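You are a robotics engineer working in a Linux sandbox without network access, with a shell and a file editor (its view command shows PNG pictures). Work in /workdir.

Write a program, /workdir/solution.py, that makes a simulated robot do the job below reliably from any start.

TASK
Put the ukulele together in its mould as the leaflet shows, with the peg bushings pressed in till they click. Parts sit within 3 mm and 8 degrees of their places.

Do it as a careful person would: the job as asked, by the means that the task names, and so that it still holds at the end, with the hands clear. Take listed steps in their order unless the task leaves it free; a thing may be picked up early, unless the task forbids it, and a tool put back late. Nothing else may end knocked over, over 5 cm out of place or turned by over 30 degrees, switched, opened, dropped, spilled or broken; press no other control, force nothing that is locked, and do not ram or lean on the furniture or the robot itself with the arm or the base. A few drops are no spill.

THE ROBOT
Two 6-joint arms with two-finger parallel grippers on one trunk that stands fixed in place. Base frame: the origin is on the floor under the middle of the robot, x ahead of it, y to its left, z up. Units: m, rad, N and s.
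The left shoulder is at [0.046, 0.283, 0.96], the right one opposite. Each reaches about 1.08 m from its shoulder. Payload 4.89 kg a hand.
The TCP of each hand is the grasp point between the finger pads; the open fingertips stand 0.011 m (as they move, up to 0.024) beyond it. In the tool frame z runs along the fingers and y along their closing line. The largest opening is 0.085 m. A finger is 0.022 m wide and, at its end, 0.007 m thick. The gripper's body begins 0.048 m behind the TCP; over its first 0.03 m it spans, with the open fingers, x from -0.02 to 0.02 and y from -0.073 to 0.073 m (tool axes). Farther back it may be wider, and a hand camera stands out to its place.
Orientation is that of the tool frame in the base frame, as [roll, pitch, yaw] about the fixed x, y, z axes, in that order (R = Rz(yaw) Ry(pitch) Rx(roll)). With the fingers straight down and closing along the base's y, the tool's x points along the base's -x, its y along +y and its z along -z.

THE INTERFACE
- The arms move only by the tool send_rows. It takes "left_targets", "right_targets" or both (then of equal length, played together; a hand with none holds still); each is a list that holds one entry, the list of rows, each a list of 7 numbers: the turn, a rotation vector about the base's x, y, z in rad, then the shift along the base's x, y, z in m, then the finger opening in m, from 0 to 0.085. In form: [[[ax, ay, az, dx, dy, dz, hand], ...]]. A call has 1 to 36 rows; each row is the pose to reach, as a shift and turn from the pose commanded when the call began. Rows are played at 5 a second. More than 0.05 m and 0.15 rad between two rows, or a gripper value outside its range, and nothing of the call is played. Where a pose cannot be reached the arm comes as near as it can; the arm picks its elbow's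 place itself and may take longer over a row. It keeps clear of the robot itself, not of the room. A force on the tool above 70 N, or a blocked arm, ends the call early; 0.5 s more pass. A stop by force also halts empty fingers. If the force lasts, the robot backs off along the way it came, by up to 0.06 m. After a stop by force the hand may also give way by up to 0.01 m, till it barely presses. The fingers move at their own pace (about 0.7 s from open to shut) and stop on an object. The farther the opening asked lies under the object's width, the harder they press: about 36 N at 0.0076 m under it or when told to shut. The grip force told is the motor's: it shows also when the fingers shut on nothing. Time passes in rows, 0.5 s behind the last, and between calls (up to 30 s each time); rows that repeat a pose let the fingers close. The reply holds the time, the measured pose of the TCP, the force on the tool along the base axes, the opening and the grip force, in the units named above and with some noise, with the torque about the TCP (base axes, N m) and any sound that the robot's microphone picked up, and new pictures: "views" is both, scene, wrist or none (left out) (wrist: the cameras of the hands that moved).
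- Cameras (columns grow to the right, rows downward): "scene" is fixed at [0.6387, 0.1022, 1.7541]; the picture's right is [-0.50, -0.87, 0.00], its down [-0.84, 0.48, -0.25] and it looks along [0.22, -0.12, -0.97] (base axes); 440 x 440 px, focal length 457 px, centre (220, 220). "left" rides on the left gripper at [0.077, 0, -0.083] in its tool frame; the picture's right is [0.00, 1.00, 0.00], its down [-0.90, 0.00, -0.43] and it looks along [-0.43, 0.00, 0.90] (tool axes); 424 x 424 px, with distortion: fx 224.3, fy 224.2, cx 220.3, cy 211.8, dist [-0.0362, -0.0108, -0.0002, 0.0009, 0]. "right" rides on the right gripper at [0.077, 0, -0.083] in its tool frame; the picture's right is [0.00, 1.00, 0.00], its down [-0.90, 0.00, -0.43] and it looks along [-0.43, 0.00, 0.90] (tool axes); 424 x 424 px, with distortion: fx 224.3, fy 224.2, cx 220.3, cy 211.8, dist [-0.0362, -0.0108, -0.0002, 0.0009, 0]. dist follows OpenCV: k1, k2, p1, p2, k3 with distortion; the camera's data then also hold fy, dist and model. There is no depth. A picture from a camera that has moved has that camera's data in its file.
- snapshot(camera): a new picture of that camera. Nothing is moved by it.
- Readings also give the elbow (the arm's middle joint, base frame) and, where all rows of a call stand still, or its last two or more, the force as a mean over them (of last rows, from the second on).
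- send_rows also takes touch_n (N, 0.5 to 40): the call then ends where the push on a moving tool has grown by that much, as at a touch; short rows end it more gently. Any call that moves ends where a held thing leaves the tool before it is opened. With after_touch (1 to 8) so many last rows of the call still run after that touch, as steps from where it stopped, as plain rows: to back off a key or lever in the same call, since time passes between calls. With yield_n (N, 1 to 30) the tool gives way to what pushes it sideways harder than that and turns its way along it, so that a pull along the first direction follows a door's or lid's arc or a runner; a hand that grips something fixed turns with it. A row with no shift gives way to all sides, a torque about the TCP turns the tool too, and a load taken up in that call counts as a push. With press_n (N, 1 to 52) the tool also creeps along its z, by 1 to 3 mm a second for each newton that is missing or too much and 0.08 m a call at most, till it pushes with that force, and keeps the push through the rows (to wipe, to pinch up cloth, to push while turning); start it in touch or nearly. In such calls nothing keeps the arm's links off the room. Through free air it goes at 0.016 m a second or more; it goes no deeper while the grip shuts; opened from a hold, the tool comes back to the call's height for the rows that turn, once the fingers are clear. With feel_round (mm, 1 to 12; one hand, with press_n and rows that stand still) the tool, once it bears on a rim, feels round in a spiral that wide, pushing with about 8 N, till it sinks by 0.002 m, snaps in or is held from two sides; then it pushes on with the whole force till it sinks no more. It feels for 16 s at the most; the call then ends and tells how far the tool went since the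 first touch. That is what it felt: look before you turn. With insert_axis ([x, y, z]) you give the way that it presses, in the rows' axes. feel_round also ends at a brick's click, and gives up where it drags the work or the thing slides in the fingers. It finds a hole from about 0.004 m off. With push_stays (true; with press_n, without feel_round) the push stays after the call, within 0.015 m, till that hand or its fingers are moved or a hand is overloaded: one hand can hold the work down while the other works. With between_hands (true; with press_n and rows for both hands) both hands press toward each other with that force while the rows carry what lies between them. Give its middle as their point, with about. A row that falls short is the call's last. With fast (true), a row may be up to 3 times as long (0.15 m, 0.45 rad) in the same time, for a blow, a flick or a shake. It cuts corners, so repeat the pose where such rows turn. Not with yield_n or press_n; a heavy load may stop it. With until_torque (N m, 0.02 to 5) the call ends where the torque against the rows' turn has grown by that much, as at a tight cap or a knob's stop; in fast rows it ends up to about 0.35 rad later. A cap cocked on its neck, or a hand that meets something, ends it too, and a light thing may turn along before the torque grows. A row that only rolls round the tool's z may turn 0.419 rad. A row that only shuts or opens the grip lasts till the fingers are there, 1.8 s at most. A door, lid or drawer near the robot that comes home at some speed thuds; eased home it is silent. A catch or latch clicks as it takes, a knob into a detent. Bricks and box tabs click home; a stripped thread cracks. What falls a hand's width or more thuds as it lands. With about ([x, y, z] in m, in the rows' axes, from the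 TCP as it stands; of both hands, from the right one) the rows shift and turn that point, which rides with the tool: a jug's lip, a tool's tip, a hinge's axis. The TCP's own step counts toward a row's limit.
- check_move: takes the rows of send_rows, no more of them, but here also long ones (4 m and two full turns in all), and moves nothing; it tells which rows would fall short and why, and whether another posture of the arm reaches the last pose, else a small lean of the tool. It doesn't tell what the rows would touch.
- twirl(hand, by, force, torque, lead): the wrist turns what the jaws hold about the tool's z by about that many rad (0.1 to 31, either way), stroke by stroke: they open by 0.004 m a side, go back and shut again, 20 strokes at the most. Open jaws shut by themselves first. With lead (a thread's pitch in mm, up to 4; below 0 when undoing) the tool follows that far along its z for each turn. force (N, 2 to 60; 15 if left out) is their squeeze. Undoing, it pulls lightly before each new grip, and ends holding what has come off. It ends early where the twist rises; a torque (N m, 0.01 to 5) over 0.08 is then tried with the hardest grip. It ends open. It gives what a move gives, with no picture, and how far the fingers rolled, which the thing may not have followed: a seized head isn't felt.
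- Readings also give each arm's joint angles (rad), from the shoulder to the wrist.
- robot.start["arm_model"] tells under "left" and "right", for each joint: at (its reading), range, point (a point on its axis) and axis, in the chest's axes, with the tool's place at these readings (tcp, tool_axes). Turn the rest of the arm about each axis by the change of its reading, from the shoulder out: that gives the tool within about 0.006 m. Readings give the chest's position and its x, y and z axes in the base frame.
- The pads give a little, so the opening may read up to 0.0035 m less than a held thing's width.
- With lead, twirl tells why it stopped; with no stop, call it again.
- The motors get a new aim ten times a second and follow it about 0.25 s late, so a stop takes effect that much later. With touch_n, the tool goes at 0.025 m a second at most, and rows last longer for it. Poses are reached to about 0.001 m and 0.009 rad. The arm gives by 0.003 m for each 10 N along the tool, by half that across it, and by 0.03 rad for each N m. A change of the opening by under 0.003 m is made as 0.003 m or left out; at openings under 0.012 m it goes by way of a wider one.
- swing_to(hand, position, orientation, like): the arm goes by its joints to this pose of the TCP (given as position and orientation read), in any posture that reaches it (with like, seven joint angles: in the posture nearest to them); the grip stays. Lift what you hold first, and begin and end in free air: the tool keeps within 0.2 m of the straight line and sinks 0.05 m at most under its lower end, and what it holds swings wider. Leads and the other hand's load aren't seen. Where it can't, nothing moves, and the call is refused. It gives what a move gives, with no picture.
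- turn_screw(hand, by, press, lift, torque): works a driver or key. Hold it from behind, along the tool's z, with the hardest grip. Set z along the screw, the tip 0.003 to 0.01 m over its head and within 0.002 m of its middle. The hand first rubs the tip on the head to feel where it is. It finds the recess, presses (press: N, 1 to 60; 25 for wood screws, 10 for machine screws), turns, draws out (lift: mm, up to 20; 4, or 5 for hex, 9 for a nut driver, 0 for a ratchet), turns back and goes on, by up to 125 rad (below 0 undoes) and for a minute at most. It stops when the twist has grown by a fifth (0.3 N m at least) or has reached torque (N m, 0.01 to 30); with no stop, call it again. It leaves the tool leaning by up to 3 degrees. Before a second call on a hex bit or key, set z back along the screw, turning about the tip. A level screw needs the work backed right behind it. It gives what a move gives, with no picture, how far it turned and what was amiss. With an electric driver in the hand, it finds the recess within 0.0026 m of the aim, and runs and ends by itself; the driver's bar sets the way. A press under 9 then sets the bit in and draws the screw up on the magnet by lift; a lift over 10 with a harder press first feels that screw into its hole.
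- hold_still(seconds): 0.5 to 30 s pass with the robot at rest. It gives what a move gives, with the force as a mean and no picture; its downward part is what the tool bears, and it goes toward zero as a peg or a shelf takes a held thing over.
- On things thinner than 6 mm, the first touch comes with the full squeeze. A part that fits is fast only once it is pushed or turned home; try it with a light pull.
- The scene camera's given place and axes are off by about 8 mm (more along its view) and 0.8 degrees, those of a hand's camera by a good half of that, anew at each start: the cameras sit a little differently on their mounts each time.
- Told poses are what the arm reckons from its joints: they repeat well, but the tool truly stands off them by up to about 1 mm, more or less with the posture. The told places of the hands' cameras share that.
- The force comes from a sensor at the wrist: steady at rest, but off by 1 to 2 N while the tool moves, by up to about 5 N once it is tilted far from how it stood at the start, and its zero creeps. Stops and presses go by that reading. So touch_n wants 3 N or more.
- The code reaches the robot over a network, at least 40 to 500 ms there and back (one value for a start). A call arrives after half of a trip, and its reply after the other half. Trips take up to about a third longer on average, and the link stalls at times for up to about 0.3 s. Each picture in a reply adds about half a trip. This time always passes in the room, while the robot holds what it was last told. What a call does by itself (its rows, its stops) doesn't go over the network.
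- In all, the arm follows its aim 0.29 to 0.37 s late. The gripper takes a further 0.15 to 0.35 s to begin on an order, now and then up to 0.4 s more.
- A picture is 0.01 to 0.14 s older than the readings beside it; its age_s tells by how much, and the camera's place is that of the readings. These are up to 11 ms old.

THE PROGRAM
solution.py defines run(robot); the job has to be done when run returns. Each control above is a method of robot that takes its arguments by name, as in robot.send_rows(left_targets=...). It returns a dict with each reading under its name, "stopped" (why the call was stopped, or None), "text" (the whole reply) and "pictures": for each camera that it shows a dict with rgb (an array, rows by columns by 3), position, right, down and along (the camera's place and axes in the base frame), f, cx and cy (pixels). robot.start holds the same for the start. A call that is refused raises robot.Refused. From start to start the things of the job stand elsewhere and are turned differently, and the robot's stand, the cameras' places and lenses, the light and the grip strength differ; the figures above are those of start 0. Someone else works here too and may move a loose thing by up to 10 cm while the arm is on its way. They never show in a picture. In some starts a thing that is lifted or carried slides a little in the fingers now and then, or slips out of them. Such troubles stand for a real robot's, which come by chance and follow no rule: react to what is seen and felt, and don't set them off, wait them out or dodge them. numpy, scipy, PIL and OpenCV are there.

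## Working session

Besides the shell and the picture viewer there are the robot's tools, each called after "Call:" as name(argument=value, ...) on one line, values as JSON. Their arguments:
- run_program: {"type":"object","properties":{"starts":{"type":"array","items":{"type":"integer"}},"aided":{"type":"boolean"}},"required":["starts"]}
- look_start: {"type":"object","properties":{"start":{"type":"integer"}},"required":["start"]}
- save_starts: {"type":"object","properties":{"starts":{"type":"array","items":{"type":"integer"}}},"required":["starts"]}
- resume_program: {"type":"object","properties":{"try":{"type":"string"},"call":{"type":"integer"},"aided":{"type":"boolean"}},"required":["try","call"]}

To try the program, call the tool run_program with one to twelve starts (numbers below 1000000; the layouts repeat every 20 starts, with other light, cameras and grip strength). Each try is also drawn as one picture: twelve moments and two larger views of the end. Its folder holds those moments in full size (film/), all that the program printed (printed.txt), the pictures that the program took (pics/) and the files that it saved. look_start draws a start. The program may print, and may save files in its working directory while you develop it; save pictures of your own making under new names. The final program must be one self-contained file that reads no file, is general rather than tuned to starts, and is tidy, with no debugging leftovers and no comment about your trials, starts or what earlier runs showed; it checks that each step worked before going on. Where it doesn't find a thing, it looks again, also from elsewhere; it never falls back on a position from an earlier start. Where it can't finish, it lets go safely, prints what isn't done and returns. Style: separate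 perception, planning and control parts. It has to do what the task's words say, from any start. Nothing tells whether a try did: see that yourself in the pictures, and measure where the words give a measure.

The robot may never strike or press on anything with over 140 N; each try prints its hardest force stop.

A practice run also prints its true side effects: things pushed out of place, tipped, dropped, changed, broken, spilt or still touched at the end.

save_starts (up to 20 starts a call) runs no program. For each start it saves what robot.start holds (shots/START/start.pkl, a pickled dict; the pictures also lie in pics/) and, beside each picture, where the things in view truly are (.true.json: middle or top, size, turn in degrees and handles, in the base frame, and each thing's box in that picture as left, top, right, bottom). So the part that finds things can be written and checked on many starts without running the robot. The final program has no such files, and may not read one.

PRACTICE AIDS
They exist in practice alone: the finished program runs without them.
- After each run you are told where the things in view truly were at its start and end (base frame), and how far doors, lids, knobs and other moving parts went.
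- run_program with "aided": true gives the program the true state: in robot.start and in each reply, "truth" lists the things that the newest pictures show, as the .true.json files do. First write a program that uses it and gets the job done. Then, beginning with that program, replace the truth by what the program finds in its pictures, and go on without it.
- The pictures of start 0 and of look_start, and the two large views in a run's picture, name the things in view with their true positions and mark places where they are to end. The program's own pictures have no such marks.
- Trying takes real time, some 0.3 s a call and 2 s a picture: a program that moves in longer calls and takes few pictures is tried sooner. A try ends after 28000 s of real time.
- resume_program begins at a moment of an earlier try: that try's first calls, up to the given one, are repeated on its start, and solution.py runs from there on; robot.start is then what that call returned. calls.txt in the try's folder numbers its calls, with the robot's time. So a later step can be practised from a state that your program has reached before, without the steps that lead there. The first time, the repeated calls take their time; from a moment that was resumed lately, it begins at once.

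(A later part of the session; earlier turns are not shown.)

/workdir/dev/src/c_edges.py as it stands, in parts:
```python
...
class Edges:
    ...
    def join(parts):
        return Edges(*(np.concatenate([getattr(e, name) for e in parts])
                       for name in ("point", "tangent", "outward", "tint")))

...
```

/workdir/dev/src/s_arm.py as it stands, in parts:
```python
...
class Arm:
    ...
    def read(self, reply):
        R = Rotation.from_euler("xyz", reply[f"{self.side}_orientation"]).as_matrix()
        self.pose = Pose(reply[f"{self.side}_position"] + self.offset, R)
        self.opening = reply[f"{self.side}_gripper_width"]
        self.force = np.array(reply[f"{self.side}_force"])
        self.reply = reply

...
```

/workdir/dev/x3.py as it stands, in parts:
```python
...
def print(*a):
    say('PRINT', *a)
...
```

Call:
run_program(starts=[141,143,151,152,153,154,158,159,147,144,148,146], aided=true)

```text
start 141: the program ran to its end; ended at 1235 s after 477 calls; force stops 0; side effects: none; picture: runs/041_start141/film.png
truly, at the start (base frame, m): short brace middle [1.021, 0.163, 0.753], turned -9.0 degrees; long brace middle [1.06, 0.087, 0.754], turned 0.0 degrees; soundboard middle [0.757, 0.241, 0.756], turned -90.0 degrees; ukulele neck middle [0.885, 0.194, 0.768], turned -90.0 degrees; fretboard middle [0.713, -0.131, 0.754], turned -94.0 degrees; bridge middle [0.71, 0.07, 0.744], turned 3.0 degrees; tuning peg middle [0.813, 0.055, 0.769], turned -90.0 degrees; tuning peg middle [0.813, 0.013, 0.769], turned -90.0 degrees; tuning peg middle [0.813, -0.029, 0.769], turned -90.0 degrees; bridge pin middle [0.777, -0.008, 0.759], turned -90.0 degrees; tuning peg middle [0.813, -0.071, 0.769], turned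 -90.0 degrees; bridge pin middle [0.777, -0.042, 0.759], turned -90.0 degrees; string nut middle [0.777, -0.115, 0.756], turned 0.0 degrees; saddle middle [0.777, -0.2, 0.756], turned 0.0 degrees; peg bushing middle [0.807, -0.11, 0.759], turned -87.0 degrees; peg bushing middle [0.808, -0.151, 0.759], turned -87.0 degrees
truly, at the end (base frame, m): short brace middle [0.698, 0.015, 0.746], turned 91.0 degrees; long brace middle [0.96, -0.183, 0.798], turned 90.0 degrees; soundboard middle [0.757, 0.241, 0.756], turned -90.0 degrees; ukulele neck middle [0.885, 0.194, 0.768], turned -90.0 degrees; fretboard middle [0.713, -0.131, 0.754], turned -94.0 degrees; bridge middle [0.71, 0.07, 0.744], turned 3.0 degrees; tuning peg middle [0.813, 0.055, 0.769], turned -90.0 degrees; bridge pin middle [0.777, 0.06, 0.759], turned -90.0 degrees; tuning peg middle [0.813, 0.013, 0.769], turned -90.0 degrees; bridge pin middle [0.777, 0.026, 0.759], turned -90.0 degrees; tuning peg middle [0.813, -0.029, 0.769], turned -90.0 degrees; bridge pin middle [0.777, -0.008, 0.759], turned -90.0 degrees; tuning peg middle [0.813, -0.071, 0.769], turned -90.0 degrees; bridge pin middle [0.777, -0.042, 0.759], turned -90.0 degrees; string nut middle [0.777, -0.115, 0.756], turned 0.0 degrees; saddle middle [0.777, -0.2, 0.756], turned 0.0 degrees
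failed [0]

start 143: the program ran to its end; ended at 474 s after 185 calls; force stops 0; side effects: none; picture: runs/041_start143/film.png
truly, at the start (base frame, m): short brace middle [1.012, 0.14, 0.746], turned 1.0 degrees; long brace middle [1.062, 0.135, 0.754], turned 4.0 degrees; soundboard middle [0.757, 0.241, 0.756], turned -90.0 degrees; ukulele neck middle [0.885, 0.194, 0.768], turned -90.0 degrees; fretboard middle [0.699, -0.13, 0.754], turned -97.0 degrees; bridge middle [0.685, 0.058, 0.744], turned -15.0 degrees; tuning peg middle [0.813, 0.055, 0.769], turned -90.0 degrees; tuning peg middle [0.813, 0.013, 0.769], turned -90.0 degrees; tuning peg middle [0.813, -0.029, 0.769], turned -90.0 degrees; tuning peg middle [0.813, -0.071, 0.769], turned -90.0 degrees; string nut middle [0.777, -0.115, 0.756], turned 0.0 degrees; saddle middle [0.777, -0.2, 0.756], turned 0.0 degrees; peg bushing middle [0.812, -0.11, 0.759], turned -96.0 degrees; peg bushing middle [0.805, -0.157, 0.759], turned -82.0 degrees; peg bushing middle [0.805, -0.195, 0.759], turned -103.0 degrees; peg bushing middle [0.813, -0.231, 0.759], turned -90.0 degrees
truly, at the end (base frame, m): short brace middle [0.96, -0.048, 0.798], turned 90.0 degrees; long brace middle [0.96, -0.184, 0.798], turned -90.0 degrees; soundboard middle [0.757, 0.241, 0.756], turned -90.0 degrees; ukulele neck middle [0.885, 0.194, 0.768], turned -90.0 degrees; fretboard middle [0.699, -0.13, 0.754], turned -97.0 degrees; bridge middle [0.685, 0.058, 0.744], turned -15.0 degrees; tuning peg middle [0.813, 0.055, 0.769], turned -90.0 degrees; bridge pin middle [0.777, 0.06, 0.759], turned -90.0 degrees; tuning peg middle [0.813, 0.013, 0.769], turned -90.0 degrees; bridge pin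 middle [0.777, 0.026, 0.759], turned -90.0 degrees; tuning peg middle [0.813, -0.029, 0.769], turned -90.0 degrees; bridge pin middle [0.777, -0.008, 0.759], turned -90.0 degrees; tuning peg middle [0.813, -0.071, 0.769], turned -90.0 degrees; bridge pin middle [0.777, -0.042, 0.759], turned -90.0 degrees; string nut middle [0.777, -0.115, 0.756], turned 0.0 degrees; saddle middle [0.777, -0.2, 0.756], turned 0.0 degrees
failed []

start 151: the program ran to its end; ended at 1013 s after 395 calls; force stops 0; side effects: none; picture: runs/041_start151/film.png
truly, at the start (base frame, m): short brace middle [1.023, 0.144, 0.753], turned -6.0 degrees; long brace middle [1.08, 0.134, 0.746], turned -1.0 degrees; soundboard middle [0.757, 0.241, 0.756], turned -90.0 degrees; ukulele neck middle [0.885, 0.194, 0.768], turned -90.0 degrees; fretboard middle [0.701, -0.131, 0.754], turned -90.0 degrees; bridge middle [0.679, 0.044, 0.744], turned 21.0 degrees; tuning peg middle [0.813, 0.055, 0.769], turned -90.0 degrees; bridge pin middle [0.777, 0.06, 0.759], turned -90.0 degrees; tuning peg middle [0.813, 0.013, 0.769], turned -90.0 degrees; bridge pin middle [0.777, 0.026, 0.759], turned -90.0 degrees; tuning peg middle [0.813, -0.029, 0.769], turned -90.0 degrees; bridge pin middle [0.777, -0.008, 0.759], turned -90.0 degrees; tuning peg middle [0.813, -0.071, 0.769], turned -90.0 degrees; bridge pin middle [0.777, -0.042, 0.759], turned -90.0 degrees; string nut middle [0.777, -0.115, 0.756], turned 0.0 degrees; saddle middle [0.777, -0.2, 0.756], turned 0.0 degrees
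truly, at the end (base frame, m): short brace middle [0.96, -0.048, 0.798], turned 90.0 degrees; long brace middle [0.724, 0.093, 0.746], turned 90.0 degrees; soundboard middle [0.757, 0.241, 0.756], turned -90.0 degrees; ukulele neck middle [0.885, 0.194, 0.768], turned -90.0 degrees; fretboard middle [0.701, -0.131, 0.754], turned -90.0 degrees; bridge middle [0.679, 0.044, 0.744], turned 21.0 degrees; tuning peg middle [0.813, 0.055, 0.769], turned -90.0 degrees; bridge pin middle [0.777, 0.06, 0.759], turned -90.0 degrees; tuning peg middle [0.813, 0.013, 0.769], turned -90.0 degrees; bridge pin middle [0.777, 0.026, 0.759], turned -90.0 degrees; tuning peg middle [0.813, -0.029, 0.769], turned -90.0 degrees; bridge pin middle [0.777, -0.008, 0.759], turned -90.0 degrees; tuning peg middle [0.813, -0.071, 0.769], turned -90.0 degrees; bridge pin middle [0.777, -0.042, 0.759], turned -90.0 degrees; string nut middle [0.777, -0.115, 0.756], turned 0.0 degrees; saddle middle [0.777, -0.2, 0.756], turned 0.0 degrees
failed [1]

start 152: the program ran to its end; ended at 759 s after 296 calls; force stops 0; side effects: none; picture: runs/041_start152/film.png
truly, at the start (base frame, m): short brace middle [1.022, 0.141, 0.753], turned -6.0 degrees; long brace middle [1.08, 0.168, 0.746], turned 16.0 degrees; soundboard middle [0.757, 0.241, 0.756], turned -90.0 degrees; ukulele neck middle [0.885, 0.194, 0.768], turned -90.0 degrees; fretboard middle [0.71, -0.125, 0.754], turned -95.0 degrees; bridge middle [0.68, 0.066, 0.744], turned -23.0 degrees; tuning peg middle [0.813, 0.055, 0.769], turned -90.0 degrees; tuning peg middle [0.813, 0.013, 0.769], turned -90.0 degrees; tuning peg middle [0.813, -0.029, 0.769], turned -90.0 degrees; bridge pin middle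 [0.777, -0.008, 0.759], turned -90.0 degrees; tuning peg middle [0.813, -0.071, 0.769], turned -90.0 degrees; bridge pin middle [0.777, -0.042, 0.759], turned -90.0 degrees; string nut middle [0.777, -0.115, 0.756], turned 0.0 degrees; saddle middle [0.777, -0.2, 0.756], turned 0.0 degrees; peg bushing middle [0.813, -0.123, 0.759], turned -90.0 degrees; peg bushing middle [0.815, -0.152, 0.759], turned -95.0 degrees
truly, at the end (base frame, m): short brace middle [0.988, 0.326, 0.746], turned 24.0 degrees; long brace middle [0.96, -0.183, 0.798], turned -90.0 degrees; soundboard middle [0.757, 0.241, 0.756], turned -90.0 degrees; ukulele neck middle [0.885, 0.194, 0.768], turned -90.0 degrees; fretboard middle [0.71, -0.125, 0.754], turned -95.0 degrees; bridge middle [0.68, 0.066, 0.744], turned -23.0 degrees; tuning peg middle [0.813, 0.055, 0.769], turned -90.0 degrees; bridge pin middle [0.777, 0.06, 0.759], turned -90.0 degrees; tuning peg middle [0.813, 0.013, 0.769], turned -90.0 degrees; bridge pin middle [0.777, 0.026, 0.759], turned -90.0 degrees; tuning peg middle [0.813, -0.029, 0.769], turned -90.0 degrees; bridge pin middle [0.777, -0.008, 0.759], turned -90.0 degrees; tuning peg middle [0.813, -0.071, 0.769], turned -90.0 degrees; bridge pin middle [0.777, -0.042, 0.759], turned -90.0 degrees; string nut middle [0.777, -0.115, 0.756], turned 0.0 degrees; saddle middle [0.777, -0.2, 0.756], turned 0.0 degrees
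failed [0]

start 153: the program ran to its end; ended at 606 s after 228 calls; force stops 0; side effects: none; picture: runs/041_start153/film.png
truly, at the start (base frame, m): short brace middle [1.018, 0.142, 0.753], turned -8.0 degrees; long brace middle [1.059, 0.129, 0.754], turned -6.0 degrees; soundboard middle [0.757, 0.241, 0.756], turned -90.0 degrees; ukulele neck middle [0.885, 0.194, 0.768], turned -90.0 degrees; fretboard middle [0.698, -0.128, 0.754], turned -88.0 degrees; bridge middle [0.715, 0.066, 0.744], turned 1.0 degrees; tuning peg middle [0.813, 0.055, 0.769], turned -90.0 degrees; tuning peg middle [0.813, 0.013, 0.769], turned -90.0 degrees; tuning peg middle [0.813, -0.029, 0.769], turned -90.0 degrees; tuning peg middle [0.813, -0.071, 0.769], turned -90.0 degrees; string nut middle [0.777, -0.115, 0.756], turned 0.0 degrees; saddle middle [0.777, -0.2, 0.756], turned 0.0 degrees; green plug middle [0.715, -0.352, 0.746], turned 90.0 degrees; green plug middle [0.715, -0.308, 0.746], turned 90.0 degrees; orange plug middle [0.715, -0.398, 0.746], turned 90.0 degrees; orange plug middle [0.715, -0.442, 0.746], turned 90.0 degrees
truly, at the end (base frame, m): short brace middle [0.96, -0.048, 0.798], turned 90.0 degrees; long brace middle [0.96, -0.183, 0.798], turned -90.0 degrees; soundboard middle [0.757, 0.241, 0.756], turned -90.0 degrees; ukulele neck middle [0.885, 0.194, 0.768], turned -90.0 degrees; fretboard middle [0.698, -0.128, 0.754], turned -88.0 degrees; bridge middle [0.715, 0.066, 0.744], turned 1.0 degrees; tuning peg middle [0.813, 0.055, 0.769], turned -90.0 degrees; bridge pin middle [0.777, 0.06, 0.759], turned -90.0 degrees; tuning peg middle [0.813, 0.013, 0.769], turned -90.0 degrees; bridge pin middle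 [0.777, 0.026, 0.759], turned -90.0 degrees; tuning peg middle [0.813, -0.029, 0.769], turned -90.0 degrees; bridge pin middle [0.777, -0.008, 0.759], turned -90.0 degrees; tuning peg middle [0.813, -0.071, 0.769], turned -90.0 degrees; bridge pin middle [0.777, -0.042, 0.759], turned -90.0 degrees; string nut middle [0.777, -0.115, 0.756], turned 0.0 degrees; saddle middle [0.777, -0.2, 0.756], turned 0.0 degrees
failed []

start 154: the program ran to its end; ended at 894 s after 367 calls; force stops 0; side effects: none; picture: runs/041_start154/film.png
truly, at the start (base frame, m): short brace middle [1.009, 0.115, 0.743], turned 2.0 degrees; long brace middle [1.072, 0.14, 0.754], turned -4.0 degrees; soundboard middle [0.757, 0.241, 0.756], turned -90.0 degrees; ukulele neck middle [0.885, 0.194, 0.768], turned -90.0 degrees; fretboard middle [0.701, -0.131, 0.754], turned -90.0 degrees; bridge middle [0.683, 0.065, 0.744], turned 27.0 degrees; tuning peg middle [0.813, 0.055, 0.769], turned -90.0 degrees; tuning peg middle [0.813, 0.013, 0.769], turned -90.0 degrees; tuning peg middle [0.813, -0.029, 0.769], turned -90.0 degrees; bridge pin middle [0.777, -0.008, 0.759], turned -90.0 degrees; tuning peg middle [0.813, -0.071, 0.769], turned -90.0 degrees; bridge pin middle [0.777, -0.042, 0.759], turned -90.0 degrees; string nut middle [0.777, -0.115, 0.756], turned 0.0 degrees; saddle middle [0.777, -0.2, 0.756], turned 0.0 degrees; peg bushing middle [0.808, -0.118, 0.759], turned -101.0 degrees; peg bushing middle [0.821, -0.157, 0.759], turned -81.0 degrees
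truly, at the end (base frame, m): short brace middle [0.96, -0.048, 0.798], turned 90.0 degrees; long brace middle [0.705, 0.104, 0.746], turned -90.0 degrees; soundboard middle [0.757, 0.241, 0.756], turned -90.0 degrees; ukulele neck middle [0.885, 0.194, 0.768], turned -90.0 degrees; fretboard middle [0.701, -0.131, 0.754], turned -90.0 degrees; bridge middle [0.683, 0.058, 0.744], turned 31.0 degrees; tuning peg middle [0.813, 0.055, 0.769], turned -90.0 degrees; bridge pin middle [0.777, 0.06, 0.759], turned -90.0 degrees; tuning peg middle [0.813, 0.013, 0.769], turned -90.0 degrees; bridge pin middle [0.777, 0.026, 0.759], turned -90.0 degrees; tuning peg middle [0.813, -0.029, 0.769], turned -90.0 degrees; bridge pin middle [0.777, -0.008, 0.759], turned -90.0 degrees; tuning peg middle [0.813, -0.071, 0.769], turned -90.0 degrees; bridge pin middle [0.777, -0.042, 0.759], turned -90.0 degrees; string nut middle [0.777, -0.115, 0.756], turned 0.0 degrees; saddle middle [0.777, -0.2, 0.756], turned 0.0 degrees
failed [1]

start 158: the program ran to its end; ended at 899 s after 319 calls; force stops 0; side effects: none; picture: runs/041_start158/film.png
truly, at the start (base frame, m): short brace middle [1.027, 0.116, 0.754], turned -3.0 degrees; long brace middle [1.069, 0.109, 0.754], turned 4.0 degrees; soundboard middle [0.757, 0.241, 0.756], turned -90.0 degrees; ukulele neck middle [0.885, 0.194, 0.768], turned -90.0 degrees; fretboard middle [0.701, -0.131, 0.754], turned -90.0 degrees; bridge middle [0.686, 0.049, 0.744], turned -12.0 degrees; tuning peg middle [0.813, 0.055, 0.769], turned -90.0 degrees; bridge pin middle [0.777, 0.06, 0.759], turned -90.0 degrees; tuning peg middle [0.813, 0.013, 0.769], turned -90.0 degrees; bridge pin middle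 [0.777, 0.026, 0.759], turned -90.0 degrees; tuning peg middle [0.813, -0.029, 0.769], turned -90.0 degrees; bridge pin middle [0.777, -0.008, 0.759], turned -90.0 degrees; tuning peg middle [0.813, -0.071, 0.769], turned -90.0 degrees; bridge pin middle [0.777, -0.042, 0.759], turned -90.0 degrees; string nut middle [0.777, -0.115, 0.756], turned 0.0 degrees; saddle middle [0.777, -0.2, 0.756], turned 0.0 degrees
truly, at the end (base frame, m): short brace middle [0.994, 0.323, 0.746], turned 24.0 degrees; long brace middle [0.96, -0.184, 0.798], turned -90.0 degrees; soundboard middle [0.757, 0.241, 0.756], turned -90.0 degrees; ukulele neck middle [0.885, 0.194, 0.768], turned -90.0 degrees; fretboard middle [0.701, -0.131, 0.754], turned -90.0 degrees; bridge middle [0.686, 0.049, 0.744], turned -12.0 degrees; tuning peg middle [0.813, 0.055, 0.769], turned -90.0 degrees; bridge pin middle [0.777, 0.06, 0.759], turned -90.0 degrees; tuning peg middle [0.813, 0.013, 0.769], turned -90.0 degrees; bridge pin middle [0.777, 0.026, 0.759], turned -90.0 degrees; tuning peg middle [0.813, -0.029, 0.769], turned -90.0 degrees; bridge pin middle [0.777, -0.008, 0.759], turned -90.0 degrees; tuning peg middle [0.813, -0.071, 0.769], turned -90.0 degrees; bridge pin middle [0.777, -0.042, 0.759], turned -90.0 degrees; string nut middle [0.777, -0.115, 0.756], turned 0.0 degrees; saddle middle [0.777, -0.2, 0.756], turned 0.0 degrees
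failed [0]

start 159: the program ran to its end; ended at 734 s after 256 calls; force stops 0; side effects: none; picture: runs/041_start159/film.png
truly, at the start (base frame, m): short brace middle [1.022, 0.173, 0.752], turned -7.0 degrees; long brace middle [1.073, 0.103, 0.752], turned -9.0 degrees; soundboard middle [0.752, 0.242, 0.756], turned -93.0 degrees; ukulele neck middle [0.885, 0.194, 0.768], turned -90.0 degrees; fretboard middle [0.704, -0.129, 0.754], turned -92.0 degrees; bridge middle [0.686, 0.059, 0.744], turned 22.0 degrees; tuning peg middle [0.813, 0.055, 0.769], turned -90.0 degrees; bridge pin middle [0.777, 0.06, 0.759], turned -90.0 degrees; tuning peg middle [0.813, 0.013, 0.769], turned -90.0 degrees; bridge pin middle [0.777, 0.026, 0.759], turned -90.0 degrees; tuning peg middle [0.813, -0.029, 0.769], turned -90.0 degrees; bridge pin middle [0.777, -0.008, 0.759], turned -90.0 degrees; tuning peg middle [0.813, -0.071, 0.769], turned -90.0 degrees; bridge pin middle [0.777, -0.042, 0.759], turned -90.0 degrees; string nut middle [0.777, -0.115, 0.756], turned 0.0 degrees; saddle middle [0.777, -0.2, 0.756], turned 0.0 degrees
truly, at the end (base frame, m): short brace middle [0.96, -0.048, 0.798], turned 90.0 degrees; long brace middle [0.959, -0.184, 0.803], turned 90.0 degrees; soundboard middle [0.752, 0.242, 0.756], turned -93.0 degrees; ukulele neck middle [0.885, 0.194, 0.768], turned -90.0 degrees; fretboard middle [0.704, -0.129, 0.754], turned -92.0 degrees; bridge middle [0.686, 0.059, 0.744], turned 22.0 degrees; tuning peg middle [0.813, 0.055, 0.769], turned -90.0 degrees; bridge pin middle [0.777, 0.06, 0.759], turned -90.0 degrees; tuning peg middle [0.813, 0.013, 0.769], turned -90.0 degrees; bridge pin middle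 [0.777, 0.026, 0.759], turned -90.0 degrees; tuning peg middle [0.813, -0.029, 0.769], turned -90.0 degrees; bridge pin middle [0.777, -0.008, 0.759], turned -90.0 degrees; tuning peg middle [0.813, -0.071, 0.769], turned -90.0 degrees; bridge pin middle [0.777, -0.042, 0.759], turned -90.0 degrees; string nut middle [0.777, -0.115, 0.756], turned 0.0 degrees; saddle middle [0.777, -0.2, 0.756], turned 0.0 degrees
failed []

start 147: the program ran to its end; ended at 348 s after 128 calls; force stops 0; side effects: none; picture: runs/041_start147/film.png
truly, at the start (base frame, m): short brace middle [1.011, 0.163, 0.746], turned 5.0 degrees; long brace middle [1.074, 0.123, 0.751], turned -9.0 degrees; soundboard middle [0.752, 0.241, 0.756], turned -92.0 degrees; ukulele neck middle [0.885, 0.194, 0.768], turned -90.0 degrees; fretboard middle [0.701, -0.131, 0.754], turned -90.0 degrees; bridge middle [0.685, 0.052, 0.744], turned 0.0 degrees; tuning peg middle [0.813, 0.055, 0.769], turned -90.0 degrees; tuning peg middle [0.813, 0.013, 0.769], turned -90.0 degrees; tuning peg middle [0.813, -0.029, 0.769], turned -90.0 degrees; tuning peg middle [0.813, -0.071, 0.769], turned -90.0 degrees; string nut middle [0.777, -0.115, 0.756], turned 0.0 degrees; saddle middle [0.777, -0.2, 0.756], turned 0.0 degrees; green plug middle [0.716, -0.308, 0.746], turned 90.0 degrees; green plug middle [0.716, -0.352, 0.746], turned 90.0 degrees; orange plug middle [0.716, -0.398, 0.746], turned 90.0 degrees
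truly, at the end (base frame, m): short brace middle [0.96, -0.047, 0.798], turned -90.0 degrees; long brace middle [0.96, -0.183, 0.798], turned -90.0 degrees; soundboard middle [0.752, 0.241, 0.756], turned -92.0 degrees; ukulele neck middle [0.885, 0.194, 0.768], turned -90.0 degrees; fretboard middle [0.701, -0.131, 0.754], turned -90.0 degrees; bridge middle [0.685, 0.052, 0.744], turned 0.0 degrees; tuning peg middle [0.813, 0.055, 0.769], turned -90.0 degrees; bridge pin middle [0.777, 0.06, 0.759], turned -90.0 degrees; tuning peg middle [0.813, 0.013, 0.769], turned -90.0 degrees; bridge pin middle [0.777, 0.026, 0.759], turned -90.0 degrees; tuning peg middle [0.813, -0.029, 0.769], turned -90.0 degrees; bridge pin middle [0.777, -0.008, 0.759], turned -90.0 degrees; tuning peg middle [0.813, -0.071, 0.769], turned -90.0 degrees; bridge pin middle [0.777, -0.042, 0.759], turned -90.0 degrees; string nut middle [0.777, -0.115, 0.756], turned 0.0 degrees; saddle middle [0.777, -0.2, 0.756], turned 0.0 degrees
failed []

start 144: the program ran to its end; ended at 1497 s after 476 calls; force stops 0; side effects: none; picture: runs/041_start144/film.png
truly, at the start (base frame, m): short brace middle [1.009, 0.115, 0.746], turned -3.0 degrees; long brace middle [1.065, 0.115, 0.754], turned 0.0 degrees; soundboard middle [0.757, 0.241, 0.756], turned -90.0 degrees; ukulele neck middle [0.885, 0.194, 0.768], turned -90.0 degrees; fretboard middle [0.701, -0.131, 0.754], turned -90.0 degrees; bridge middle [0.712, 0.068, 0.744], turned 31.0 degrees; tuning peg middle [0.813, 0.055, 0.769], turned -90.0 degrees; bridge pin middle [0.777, 0.06, 0.759], turned -90.0 degrees; tuning peg middle [0.813, -0.071, 0.769], turned -90.0 degrees; string nut middle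 [0.777, -0.115, 0.756], turned 0.0 degrees; saddle middle [0.777, -0.2, 0.756], turned 0.0 degrees; peg bushing middle [0.813, -0.11, 0.759], turned -98.0 degrees; peg bushing middle [0.808, -0.154, 0.759], turned -71.0 degrees; peg bushing middle [0.819, -0.186, 0.759], turned -84.0 degrees; peg bushing middle [0.812, -0.223, 0.759], turned -87.0 degrees; green plug middle [0.715, -0.308, 0.746], turned 90.0 degrees
truly, at the end (base frame, m): short brace middle [0.999, 0.199, 0.746], turned 0.0 degrees; long brace middle [1.065, 0.115, 0.754], turned 0.0 degrees; soundboard middle [0.757, 0.241, 0.756], turned -90.0 degrees; ukulele neck middle [0.885, 0.194, 0.768], turned -90.0 degrees; fretboard middle [0.701, -0.131, 0.754], turned -90.0 degrees; bridge middle [0.712, 0.068, 0.744], turned 31.0 degrees; tuning peg middle [0.813, 0.055, 0.769], turned -90.0 degrees; bridge pin middle [0.777, 0.06, 0.759], turned -90.0 degrees; tuning peg middle [0.813, 0.013, 0.769], turned -90.0 degrees; bridge pin middle [0.777, 0.026, 0.759], turned -90.0 degrees; tuning peg middle [0.813, -0.029, 0.769], turned -90.0 degrees; bridge pin middle [0.777, -0.008, 0.759], turned -90.0 degrees; string nut middle [0.777, -0.115, 0.756], turned 0.0 degrees; saddle middle [0.777, -0.2, 0.756], turned 0.0 degrees; peg bushing middle [0.808, -0.154, 0.759], turned -71.0 degrees; peg bushing middle [0.819, -0.186, 0.759], turned -84.0 degrees
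failed [0]

start 148: the program ran to its end; ended at 1059 s after 403 calls; force stops 0; side effects: none; picture: runs/041_start148/film.png
truly, at the start (base frame, m): short brace middle [1.019, 0.175, 0.746], turned -16.0 degrees; long brace middle [1.071, 0.112, 0.754], turned 9.0 degrees; soundboard middle [0.757, 0.241, 0.756], turned -90.0 degrees; ukulele neck middle [0.885, 0.194, 0.768], turned -90.0 degrees; fretboard middle [0.701, -0.131, 0.754], turned -90.0 degrees; bridge middle [0.724, 0.039, 0.744], turned 2.0 degrees; tuning peg middle [0.813, 0.055, 0.769], turned -90.0 degrees; bridge pin middle [0.777, 0.06, 0.759], turned -90.0 degrees; tuning peg middle [0.813, 0.013, 0.769], turned -90.0 degrees; bridge pin middle [0.777, 0.026, 0.759], turned -90.0 degrees; tuning peg middle [0.813, -0.029, 0.769], turned -90.0 degrees; bridge pin middle [0.777, -0.008, 0.759], turned -90.0 degrees; tuning peg middle [0.813, -0.071, 0.769], turned -90.0 degrees; bridge pin middle [0.777, -0.042, 0.759], turned -90.0 degrees; string nut middle [0.777, -0.115, 0.756], turned 0.0 degrees; saddle middle [0.777, -0.2, 0.756], turned 0.0 degrees
truly, at the end (base frame, m): short brace middle [0.959, -0.047, 0.798], turned 90.0 degrees; long brace middle [0.7, 0.105, 0.746], turned -90.0 degrees; soundboard middle [0.757, 0.241, 0.756], turned -90.0 degrees; ukulele neck middle [0.885, 0.194, 0.768], turned -90.0 degrees; fretboard middle [0.701, -0.131, 0.754], turned -90.0 degrees; bridge middle [0.724, 0.039, 0.744], turned 2.0 degrees; tuning peg middle [0.813, 0.055, 0.769], turned -90.0 degrees; bridge pin middle [0.777, 0.06, 0.759], turned -90.0 degrees; tuning peg middle [0.813, 0.013, 0.769], turned -90.0 degrees; bridge pin middle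 [0.777, 0.026, 0.759], turned -90.0 degrees; tuning peg middle [0.813, -0.029, 0.769], turned -90.0 degrees; bridge pin middle [0.777, -0.008, 0.759], turned -90.0 degrees; tuning peg middle [0.813, -0.071, 0.769], turned -90.0 degrees; bridge pin middle [0.777, -0.042, 0.759], turned -90.0 degrees; string nut middle [0.777, -0.115, 0.756], turned 0.0 degrees; saddle middle [0.777, -0.2, 0.756], turned 0.0 degrees
failed [1]

start 146: the program ran to its end; ended at 912 s after 332 calls; force stops 0; side effects: none; picture: runs/041_start146/film.png
truly, at the start (base frame, m): short brace middle [1.007, 0.163, 0.746], turned -7.0 degrees; long brace middle [1.068, 0.146, 0.754], turned 1.0 degrees; soundboard middle [0.757, 0.241, 0.756], turned -90.0 degrees; ukulele neck middle [0.885, 0.194, 0.768], turned -90.0 degrees; fretboard middle [0.701, -0.131, 0.754], turned -90.0 degrees; bridge middle [0.683, 0.065, 0.744], turned 5.0 degrees; tuning peg middle [0.813, 0.055, 0.769], turned -90.0 degrees; bridge pin middle [0.777, 0.06, 0.759], turned -90.0 degrees; tuning peg middle [0.813, 0.013, 0.769], turned -90.0 degrees; bridge pin middle [0.777, 0.026, 0.759], turned -90.0 degrees; tuning peg middle [0.813, -0.029, 0.769], turned -90.0 degrees; tuning peg middle [0.813, -0.071, 0.769], turned -90.0 degrees; string nut middle [0.777, -0.115, 0.756], turned 0.0 degrees; saddle middle [0.777, -0.2, 0.756], turned 0.0 degrees; peg bushing middle [0.812, -0.13, 0.759], turned -78.0 degrees; peg bushing middle [0.813, -0.159, 0.759], turned -90.0 degrees
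truly, at the end (base frame, m): short brace middle [0.96, -0.048, 0.798], turned 90.0 degrees; long brace middle [0.96, -0.184, 0.798], turned -90.0 degrees; soundboard middle [0.757, 0.241, 0.756], turned -90.0 degrees; ukulele neck middle [0.885, 0.194, 0.768], turned -90.0 degrees; fretboard middle [0.701, -0.131, 0.754], turned -90.0 degrees; bridge middle [0.683, 0.065, 0.744], turned 5.0 degrees; tuning peg middle [0.813, 0.055, 0.769], turned -90.0 degrees; bridge pin middle [0.777, 0.059, 0.759], turned -105.0 degrees; tuning peg middle [0.813, 0.013, 0.769], turned -90.0 degrees; bridge pin middle [0.777, 0.026, 0.759], turned -90.0 degrees; tuning peg middle [0.813, -0.029, 0.769], turned -90.0 degrees; bridge pin middle [0.777, -0.008, 0.759], turned -90.0 degrees; tuning peg middle [0.813, -0.071, 0.769], turned -90.0 degrees; bridge pin middle [0.777, -0.042, 0.759], turned -90.0 degrees; string nut middle [0.777, -0.115, 0.756], turned 0.0 degrees; saddle middle [0.777, -0.2, 0.756], turned 0.0 degrees
failed []
```

```bash
cd /workdir/runs; for s in 141 143 151 152 153 154 158 159 147 144 148 146; do python - $s <<'E'
import re,sys
T=open('041_start%s/trace.txt'%sys.argv[1]).read(); out=''
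for l in T.split('\n'):
    w=l.split()
    if not w: continue
    if w[0]=='STEP': out+=' ['+w[1]+'] '
    elif w[0] in('shove','ferry','plan','detour'): out+=w[0][0].upper()
    elif w[0]=='SLIP': out+='*'
    elif w[0]=='rock': out+='r+' if w[1]=='True' else 'r-'
    elif w[0]=='PRINT': out+='!('+' '.join(w[-3:])+')'
print(sys.argv[1],out,re.findall(r'cpu \d+ MB \d+',T)[-1:])
E
done; grep -E "feel|rock|plan|settle|sight|   !" 041_start152/trace.txt | sed -n 1,40p | cut -c1-200
```

```text
141  [0] SSSSSSSSSSFP!(brace has moved)FPr-r-r-r-!(not go in)Pr-r-r-r-!(not go in)Pr-r-r-r-!(not go in)!(be put in) [1] SSFPr-r-r-r-!(not go in) ['cpu 174 MB 443']
143  [0] SFPr-r-r-r-!(not go in)Pr-r+ [1] FPr+ ['cpu 60 MB 262']
151  [0] FPr-r+ [1] SSFFPr-r-r-r-!(not go in)DPr-r-r-r-!(not go in)DPr-r-r-r-!(not go in)Pr-r-r-r-!(not go in)!(be put in) ['cpu 46 MB 233']
152  [0] FPr-r-r-r-!(not go in)Pr-r-r-r-!(not go in)Pr-r-r-r-!(not go in)Pr-r-r-r-!(not go in)!(be put in) [1] FPr+ ['cpu 78 MB 302']
153  [0] FPr-r-r-r-!(not go in)Pr-r+ [1] FPr-r-r-r-!(not go in)Pr+ ['cpu 55 MB 239']
154  [0] SSSSFPr-r+ [1] FPr-r-r-r-!(not go in)Pr-r-r-r-!(not go in)Pr-r-r-r-!(not go in)Pr-r-r-r-!(not go in)!(be put in) ['cpu 76 MB 259']
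158  [0] SFPr-r-r-r-!(not go in)Pr-r-r-r-!(not go in)Pr-r-r-r-!(not go in)Pr-r-r-r-!(not go in)!(be put in) [1] FPr+ ['cpu 81 MB 321']
159  [0] SSSSSSFPr+ [1] SSPr-r-r-r+ ['cpu 85 MB 289']
147  [0] SPr+ [1] SSPr+ ['cpu 34 MB 239']
144  [0] SSSSS!(brace has moved)!(brace has moved)!(brace has moved)S!(to be found) ['cpu 35 MB 236']
148  [0] SSSSFPr-r-r-r-!(not go in)Pr-r-r-r-!(not go in)Pr+ [1] FP!(brace has moved)Pr-r-r-r-!(not go in)Pr-r-r-r-!(not go in)Pr-r-r-r-!(not go in)!(be put in) ['cpu 87 MB 334']
146  [0] SSSFPr-r-r-r-!(not go in)Pr-r-r+ [1] FPr-r-r-r-!(not go in)Pr-r-r-r-!(not go in)Pr+ ['cpu 69 MB 280']
   feel 3.0 asked -15.3 went [  4.8  -1.4 -15.5] False F [1.3 0.1 0.3] w 0.0133
   feel 2.5 asked -11.5 went [ 0.3 -0.1 -4.9] True F [ 1.2 -0.1  1.3] w 0.0068
  plan left short brace [989.8 325.9 746.4] yaw24.0 up[ 0. -0.  1.] | A [0 0] w7 lean30 az-66 | A [0 0] w7 lean30 az-0 call 40
   feel 4 asked -13.8 went [ -0.3   0.  -13.9] False F [ 1.9 -0.2  0.8] w 0.0161
   sight moved [-0.22 -0.59 -0.32] [-0.02  0.81 -0.18] ('truth', [-0.1, 1.1, 0.3], 1, 1)
   settle 3 [ 0.05  0.49 -0.1   0.03  0.3  -0.28]
   feel 4 asked 0.0 went [ 2.2 -0.6  1.1] True F [ 0.9 -0.2  0.8] w 0.0073
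   feel 7 asked -12.0 went [-0.2  0.2 -7.9] False F [1.6 0.1 6.3] w 0.0068
   rock False [ 0.35 -0.08 -1.06]
   sight moved [ 0.47 -0.76 -0.22] [-0.03  0.72  0.26] ('truth', [-0.8, 1.1, 0.3], 0, 1)
   settle 1 [ 0.19 -0.23 -0.4   0.25 -0.09  0.18]
   feel 4 asked 0.0 went [4.  0.1 0.7] True F [1.3 0.2 0.5] w 0.0068
   feel 7 asked -12.0 went [-0.1  0.6 -8.7] False F [1.7 0.3 6.4] w 0.0068
   rock False [ 0.63 -0.75 -1.41]
   sight moved [-0.41 -0.86  0.11] [-0.04  0.54  0.08] ('truth', [-0.0, 1.0, 0.5], 0, 0)
   settle 0 [-0.31 -0.18  0.48 -0.25  0.2   1.14]
   feel 4 asked 0.0 went [1.6 0.  0.2] True F [0.5 0.2 0.2] w 0.0068
   feel 7 asked -12.0 went [ 0.   0.  -9.5] False F [2.  0.4 5. ] w 0.0068
   rock False [ 0.31 -0.42 -2.03]
   sight moved [ 0.2  -0.79 -0.23] [-0.11  0.6  -0.02] ('truth', [-0.7, 0.3, 0.7], 0, 0)
   settle 3 [0.4  0.2  0.36 0.4  0.23 0.33]
   feel 4 asked 0.0 went [ 2.4  0.  -0.1] True F [ 1.5 -0.2  0.8] w 0.0068
   feel 7 asked -12.0 went [-0.2  0.  -9.3] False F [2.  0.5 4.7] w 0.0068
   rock False [ 0.4  -0.81 -1.9 ]
   feel 2.5 asked -9.5 went [ 0.2  0.1 -7.4] True F [ 1.7 -0.2  1.6] w 0.0068
  plan left short brace [989.5 326.4 746.2] yaw23.9 up[ 0.01 -0.    1.  ] | A [0 0] w7 lean30 az-66 | A [0 0] w7 lean30 az-0 call 95
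   feel 4 asked -13.8 went [  0.7   0.3 -14. ] False F [ 2.  -0.5  0.6] w 0.0164
   sight moved [-0.39 -0.65 -0.08] [-0.09  0.65  0.02] ('truth', [0.1, 0.9, 0.2], 0, 1)
   settle 0 [0.04 0.29 0.13 0.08 0.08 0.52]
   feel 4 asked 0.0 went [ 2.2 -0.1 -0.6] True F [ 1.3 -0.2  0.2] w 0.0068
   feel 7 asked -12.0 went [ 0.  -0.1 -8.7] False F [1.6 0.4 5.9] w 0.0068
   rock False [ 0.28 -0.25 -1.18]
   sight moved [ 0.54 -0.84 -0.39] [-0.08  0.61  0.04] ('truth', [-0.0, 0.2, 0.6], 0, 1)
   settle 2 [ 0.21 -0.31 -0.22  0.23 -0.25  0.02]
   feel 4 asked 0.0 went [3.4 0.4 0.7] True F [ 1.  -0.3  0.5] w 0.0068
   feel 7 asked -12.0 went [-0.2 -0.5 -8.8] False F [2.  0.3 5.5] w 0.0068
   rock False [ 0.12 -0.45 -1.52]
   sight moved [ 0.28 -0.47 -0.51] [-0.02  0.55  0.17] ('truth', [-0.5, 0.8, 0.9], 0, 1)
   settle 2 [-0.13 -0.29  0.03 -0.15  0.11 -0.22]
   feel 4 asked 0.0 went [1.8 0.1 0.4] True F [0.8 0.2 0.4] w 0.0068
```

```bash
cd /workdir/runs; sed -n '/STEP 1/,$p' 041_start159/trace.txt | tail -32 | cut -c1-170; for s in 141 143 151 152 153 154 158 159 147 148 146; do echo -n "$s: "; grep -B1 -h "rock " 041_start$s/trace.txt | python -c "
import sys,re
L=[l for l in sys.stdin.read().split('\n') if l.strip() and l!='--']
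for a,b in zip(L[::2],L[1::2]):
    z=float(b.replace(']',' ').split()[-1]); print(('%.1f'%z)+('' if 'feel 7' in a else '(%s)'%a.split()[0]+a.split()[1]),end=' ')
print()"; done
```

```text
   fingers 0.0 6.7 F [-0.5  1.4  0.8]
   measure_held [  1.86   0.09  -0.21  -0.47 -25.66   2.55] m1.00 a1.00 n171
   sight moved [-0.78 -0.64 -0.16] [0.1  1.46 0.12] ('truth', [-1.1, -2.2, 0.8], 1, 1)
   measure_host [-0.09  0.02 -0.06  0.58  1.14 -1.8 ] m0.96 a0.95 n119
   settle 1 [-0.01 -0.36  0.35 -0.03 -0.03 -0.06]
   feel 4 asked 0.0 went [1.7 0.1 0.7] True F [-1.3  0.7 -0.4] w 0.0067
   feel 7 asked -12.0 went [ 0.   0.1 -8.6] False F [-0.7  1.7  6.6] w 0.0067
   rock False [-0.22 -0.3  -1.13]
   measure_held [  0.05  -0.02  -0.18  -0.07 -16.81  -1.46] m1.00 a1.00 n173
   sight moved [ 0.98 -0.66  0.08] [-0.    1.01 -0.16] ('truth', [-0.9, -1.3, 0.1], 0, 1)
   measure_host [-0.11 -0.16  0.07  0.32  1.28 -1.06] m0.96 a0.95 n119
   settle 2 [ 0.02 -0.    0.06  0.01 -0.03 -0.17]
   feel 4 asked 0.0 went [ 3.3 -0.2  0.3] True F [-1.4  0.2 -0.4] w 0.0067
   feel 7 asked -12.0 went [  0.   -0.2 -10. ] False F [-0.7  2.6  6. ] w 0.0067
   rock False [-0.07 -0.18 -1.73]
   measure_held [ -0.14  -0.09  -0.24  -0.04 -10.7   -2.92] m1.00 a1.00 n161
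   sight moved [ 1.08 -0.51 -0.08] [ 0.01  0.64 -0.24] ('truth', [-0.5, -1.9, 0.4], 0, 1)
   measure_host [-0.23 -0.18  0.22  0.78  1.36 -1.54] m0.96 a0.95 n120
   settle 3 [ 0.22  0.49  0.39  0.18  0.17 -0.2 ]
   feel 4 asked 0.0 went [0.6 0.  0.5] True F [-1.1  0.4 -0.6] w 0.0067
   feel 7 asked -12.0 went [-0.1  0.3 -9.7] False F [-0.8  1.2  5.3] w 0.0067
   rock False [-0.22  0.08 -2.1 ]
   measure_held [ 0.06 -0.01 -0.21 -0.1  -9.06 -0.56] m1.00 a1.00 n161
   sight moved [ 0.86 -0.79 -0.28] [0.08 0.53 0.01] ('truth', [-0.9, -1.8, 0.6], 0, 0)
   measure_host [-0.02 -0.27  0.03  0.46  0.92 -0.94] m0.96 a0.95 n120
   settle 3 [-0.11  0.07 -0.12 -0.1   0.4   0.01]
   feel 4 asked 0.0 went [ 2.3  0.2 -0.7] True F [-1.4  0.3 -0.2] w 0.0067
   feel 7 asked -12.0 went [-0.4 -0.1 -4.9] True F [0.3 1.8 1.6] w 0.0067
   rock True [-0.16 -0.66  3.11]
   fingers 12.7 12.7 F [-1.   1.1  0.6]
   measure_host [-0.   -0.36 -0.25  0.19  0.47 -1.82] m0.97 a0.99 n181
   measure_seated [ 0.44 -0.81 -0.02 -1.21  0.05 -0.45] m0.99 a1.00 n182
141: 14.9(feel)4 15.2(feel)4 15.7(feel)4 15.1(feel)4 -1.6 15.6(feel)4 14.6(feel)4 14.7(feel)4 15.7(feel)4 15.3(feel)4 15.2(feel)4 15.5(feel)4 15.0(feel)4 14.7(feel)4 14.7(feel)4 15.0(feel)4 
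143: -0.7 -0.9 -0.7 -1.0 -0.8 -0.6 -1.4 
151: -0.6 -0.6 15.5(feel)4 14.9(feel)4 14.7(feel)4 15.1(feel)4 -1.5 15.2(feel)4 15.3(feel)4 14.7(feel)4 14.8(feel)4 14.7(feel)4 14.6(feel)4 15.3(feel)4 -1.8 -2.4 15.3(feel)4 -3.0 
152: -1.1 -1.4 -2.0 -1.9 -1.2 -1.5 -1.6 -2.1 -1.0 -1.5 -1.9 -2.0 15.5(feel)4 15.2(feel)4 15.1(feel)4 15.4(feel)4 -0.6 
153: -0.7 -1.1 -0.6 -0.6 -0.7 -0.9 15.7(feel)4 15.0(feel)4 15.1(feel)4 15.7(feel)4 -1.6 
154: -0.8 -1.0 -1.6 -2.3 -0.8 -1.0 -1.2 -1.9 15.3(feel)4 14.8(feel)4 15.6(feel)4 15.0(feel)4 14.8(feel)4 14.4(feel)4 -1.4 15.2(feel)4 14.9(feel)4 14.9(feel)4 
158: -1.3 -1.4 -1.2 -1.3 -1.1 -1.2 -1.1 -1.5 -0.8 -0.9 -0.9 -1.1 -1.4 -1.4 -1.3 -1.7 0.3 
159: 1.6 -1.1 -1.7 -2.1 3.1 
147: -0.6 -0.3 
148: -1.4 -1.1 -1.2 -1.4 -1.4 15.3(feel)4 4.4 15.0(feel)4 -0.8 15.2(feel)4 14.6(feel)4 15.2(feel)4 14.6(feel)4 -1.6 14.8(feel)4 14.4(feel)4 14.7(feel)4 15.0(feel)4 15.5(feel)4 15.1(feel)4 14.9(feel)4 
146: -0.2 -0.5 -0.7 -0.5 -0.7 -0.7 -0.6 -2.1 -1.9 -1.9 -2.1 -1.4 -1.5 -1.7 -1.7 -0.7 
```

```bash
cd /workdir/runs; for s in 141 151; do echo == $s; grep -E "feel 4 asked 0|feel 7|rock|plan|sight|   !" 041_start$s/trace.txt | sed -n 1,24p | cut -c1-150; done; grep -n "def rock_in" -A28 ../dev/old/src_040/t_job.py
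```

```text
== 141
  plan right short brace [991.  327.9 743.7] yaw23.8 up[-1. -0. -0.] | A [ 0 40] w11 lean34 az-66 | A [  0 -10] w7 lean26 az-0 call 196
  plan right short brace [991.6 327.7 743.5] yaw23.9 up[-1. -0. -0.] | A [ 0 40] w11 lean34 az-66 | A [  0 -10] w7 lean26 az-0 call 225
   sight moved [ 0.57 -0.11  0.6 ] [ 0.28 -0.02  0.05] ('truth', [-1.5, -0.0, -0.3], 138, 43)
   sight moved [-0.14  0.29 -0.38] [ 0.    1.04 -0.17] ('truth', [-1.1, 0.3, -0.1], 180, 1)
   feel 4 asked 0.0 went [ 4.1  0.4 -0.4] False F [-2.3 -0.5  0.9] w 0.0068
   rock False [-1.67  2.26 14.89]
   sight moved [-0.51  0.18 -0.23] [-0.03  1.14  0.05] ('truth', [-1.6, 0.2, 0.4], 179, 1)
   feel 4 asked 0.0 went [5.5 0.4 0.7] False F [-0.3  0.3  0.1] w 0.0068
   rock False [-2.07  2.75 15.17]
   sight moved [-0.68 -0.08  0.13] [-0.01  0.83 -0.01] ('truth', [-2.1, -0.4, 0.2], 178, 1)
   feel 4 asked 0.0 went [2.9 0.2 0.7] False F [-0.4  0.   0.3] w 0.0068
   rock False [-1.54  2.79 15.73]
   sight moved [-0.53 -0.07 -0.3 ] [-0.01  0.69  0.11] ('truth', [-2.2, -0.4, 0.3], 178, 1)
   feel 4 asked 0.0 went [ 3.8  0.1 -0.2] False F [ 0.  -0.1  0.1] w 0.0068
   rock False [-1.49  2.62 15.14]
  plan right short brace [703.5  14.9 752.9] yaw-269.7 up[ 0.   -0.12  0.99] | A [0 0] w7 lean34 az0 | A [0 0] w7 lean27 az-0 call 284
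   sight moved [ 0.    0.15 -0.1 ] [-0.02  0.77 -0.13] ('truth', [-1.2, 0.2, 0.8], 180, 1)
   feel 4 asked 0.0 went [ 3.  -0.1  0.1] True F [-0.8  0.  -0.3] w 0.0068
   feel 7 asked -12.0 went [ 0.1  0.1 -8.6] False F [ 0.4 -0.1  5.4] w 0.0068
   rock False [-0.35 -1.64 -1.65]
   sight moved [-0.82 -0.   -0.22] [0.03 0.66 0.14] ('truth', [-2.2, -0.2, 0.7], 180, 1)
   rock False [ 1.48 -2.36 15.58]
   sight moved [-0.66 -0.39 -0.08] [-0.03  0.32  0.26] ('truth', [-2.2, 0.1, 1.1], 179, 0)
   feel 4 asked 0.0 went [2.9 0.3 0.1] False F [-0.4  0.2 -0.1] w 0.0068
== 151
  plan left short brace [992.  325.9 744.7] yaw24.0 up[-0. -0.  1.] | A [0 0] w7 lean30 az-66 | A [0 0] w7 lean30 az-0 call 40
   sight moved [ 0.28 -0.42  0.16] [-0.06 -0.78 -0.28] ('truth', [-1.3, 0.3, -0.2], 0, 1)
   feel 7 asked -12.0 went [-0.4  0.4 -7.8] False F [-1.5  0.7  4.8] w 0.0067
   rock False [ 0.72  2.43 -0.59]
   sight moved [ 1.42 -0.2   0.37] [ 0.01 -1.   -0.14] ('truth', [-1.0, 0.2, -0.2], 0, 1)
   feel 4 asked 0.0 went [ 2.2 -0.5  0. ] True F [-0.3  0.1 -0.7] w 0.0067
   feel 7 asked -12.0 went [ 0.  -0.1 -8. ] True F [-1.5  1.   0. ] w 0.0072
   rock True [ 0.39  1.95 -0.61]
  plan right long brace [998.8 310.1 743.1] yaw23.8 up[-1. -0. -0.] | A [ 0 60] w11 lean2 az-71 | A [0 0] w7 lean26 az-0 call 138
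   sight moved [ 1.13  0.01 -0.78] [ 0.41 -0.33  0.4 ] ('truth', [-0.8, 0.7, 0.8], 133, 48)
   sight moved [ 0.59  0.24 -0.3 ] [0.05 0.8  0.12] ('truth', [-2.2, -0.0, 1.1], 180, 1)
   feel 4 asked 0.0 went [ 4.2 -0.2  0.3] False F [-0.1 -0.4  0.2] w 0.0067
   rock False [-1.43  2.88 15.51]
   sight moved [ 0.8  -0.27 -0.4 ] [-0.02  0.13  0.05] ('truth', [-2.2, 0.2, 1.6], 179, 0)
   feel 4 asked 0.0 went [ 5.4  0.4 -0.1] False F [0.4 0.  0. ] w 0.0067
   rock False [-1.77  2.75 14.92]
   sight moved [ 0.76  0.16 -0.6 ] [-0.  0.  0.] ('truth', [-2.3, 0.7, 2.0], 179, 0)
   feel 4 asked 0.0 went [3.  0.7 0. ] False F [ 0.1 -0.1  0.3] w 0.0067
   rock False [-1.89  3.01 14.7 ]
   sight moved [ 0.87 -0.07 -0.35] [ 0.03 -0.15  0.  ] ('truth', [-3.2, 0.2, 1.7], 178, 0)
   feel 4 asked 0.0 went [ 4.7 -0.1  0.4] False F [ 0.2 -0.6 -0.2] w 0.0067
   rock False [-1.28  3.09 15.07]
  plan right long brace [726.6 102.2 743.8] yaw-88.5 up[-1.  0. -0.] | B [  0 -60] w11 lean22 az2 | A [0 0] w7 lean26 az-0 call 218
   sight moved [ 0.26  0.26 -0.45] [-0.07 -0.1  -0.08] ('truth', [-0.7, 0.4, 0.2], 134, 46)
362:    def rock_in(self, step, seat):
363-        """Rocks a brace into its notches. Returns whether it went in."""
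364-        arm, grip = self.hold.arm, self.hold.grip
365-        far = np.sign(ahead(seat @ grip.tool) @ seat.R[:, 1])
366-        for roll, side in product(np.array([20, 14, 8]) * DEG, (1, -1)):
367-            entry, way = ([seat @ pose @ grip.tool for pose in poses] for poses in rocking(step.kind, far, side, roll))
368-            if arm.model.reaches(*entry, *way, reserve=0.1):
369-                break
370-        else:
371-            raise Trouble(f"the {step.kind.name} cannot be brought to its seat")
372-        arm.sidle(entry[0])
373-        arm.settle(entry[0], self.hold.keys(step), step.play * MM)
374-        if arm.play(straight(arm.aim, entry[1], 1.2 * MM) + way):
375-            return False
376-        arm.feel(Z * ((seat @ grip.tool).p[2] - arm.aim.p[2] - MM), force=8, pace=0.002)
377-        return (self.hold.pose.p - seat.p)[2] < 2.7 * MM
378-
379-    def insert(self, step, host, place):
380-        """Carries the held part over its seat and lowers it in. Returns the seat."""
381-        arm, thing, relief = self.hold.arm, self.hold.thing, self.relief()
382-        for attempt in range(4):
383-            pictures = []
384-            for back, aside in step.views:
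385-                view = stepped_back(host.pose @ place @ self.hold.grip.tool, (step.entry + HOVER) * MM, back * MM)
386-                view = view.shifted(view.R[:, 1] * -np.sign(view.R[0, 1]) * aside * MM)
387-                view = arm.model.in_reach(clear_of(relief, view, self.hold.bulk, 5 * MM), 0.1)
388-                if attempt or pictures:
389-                    arm.sidle(view)
390-                else:
```

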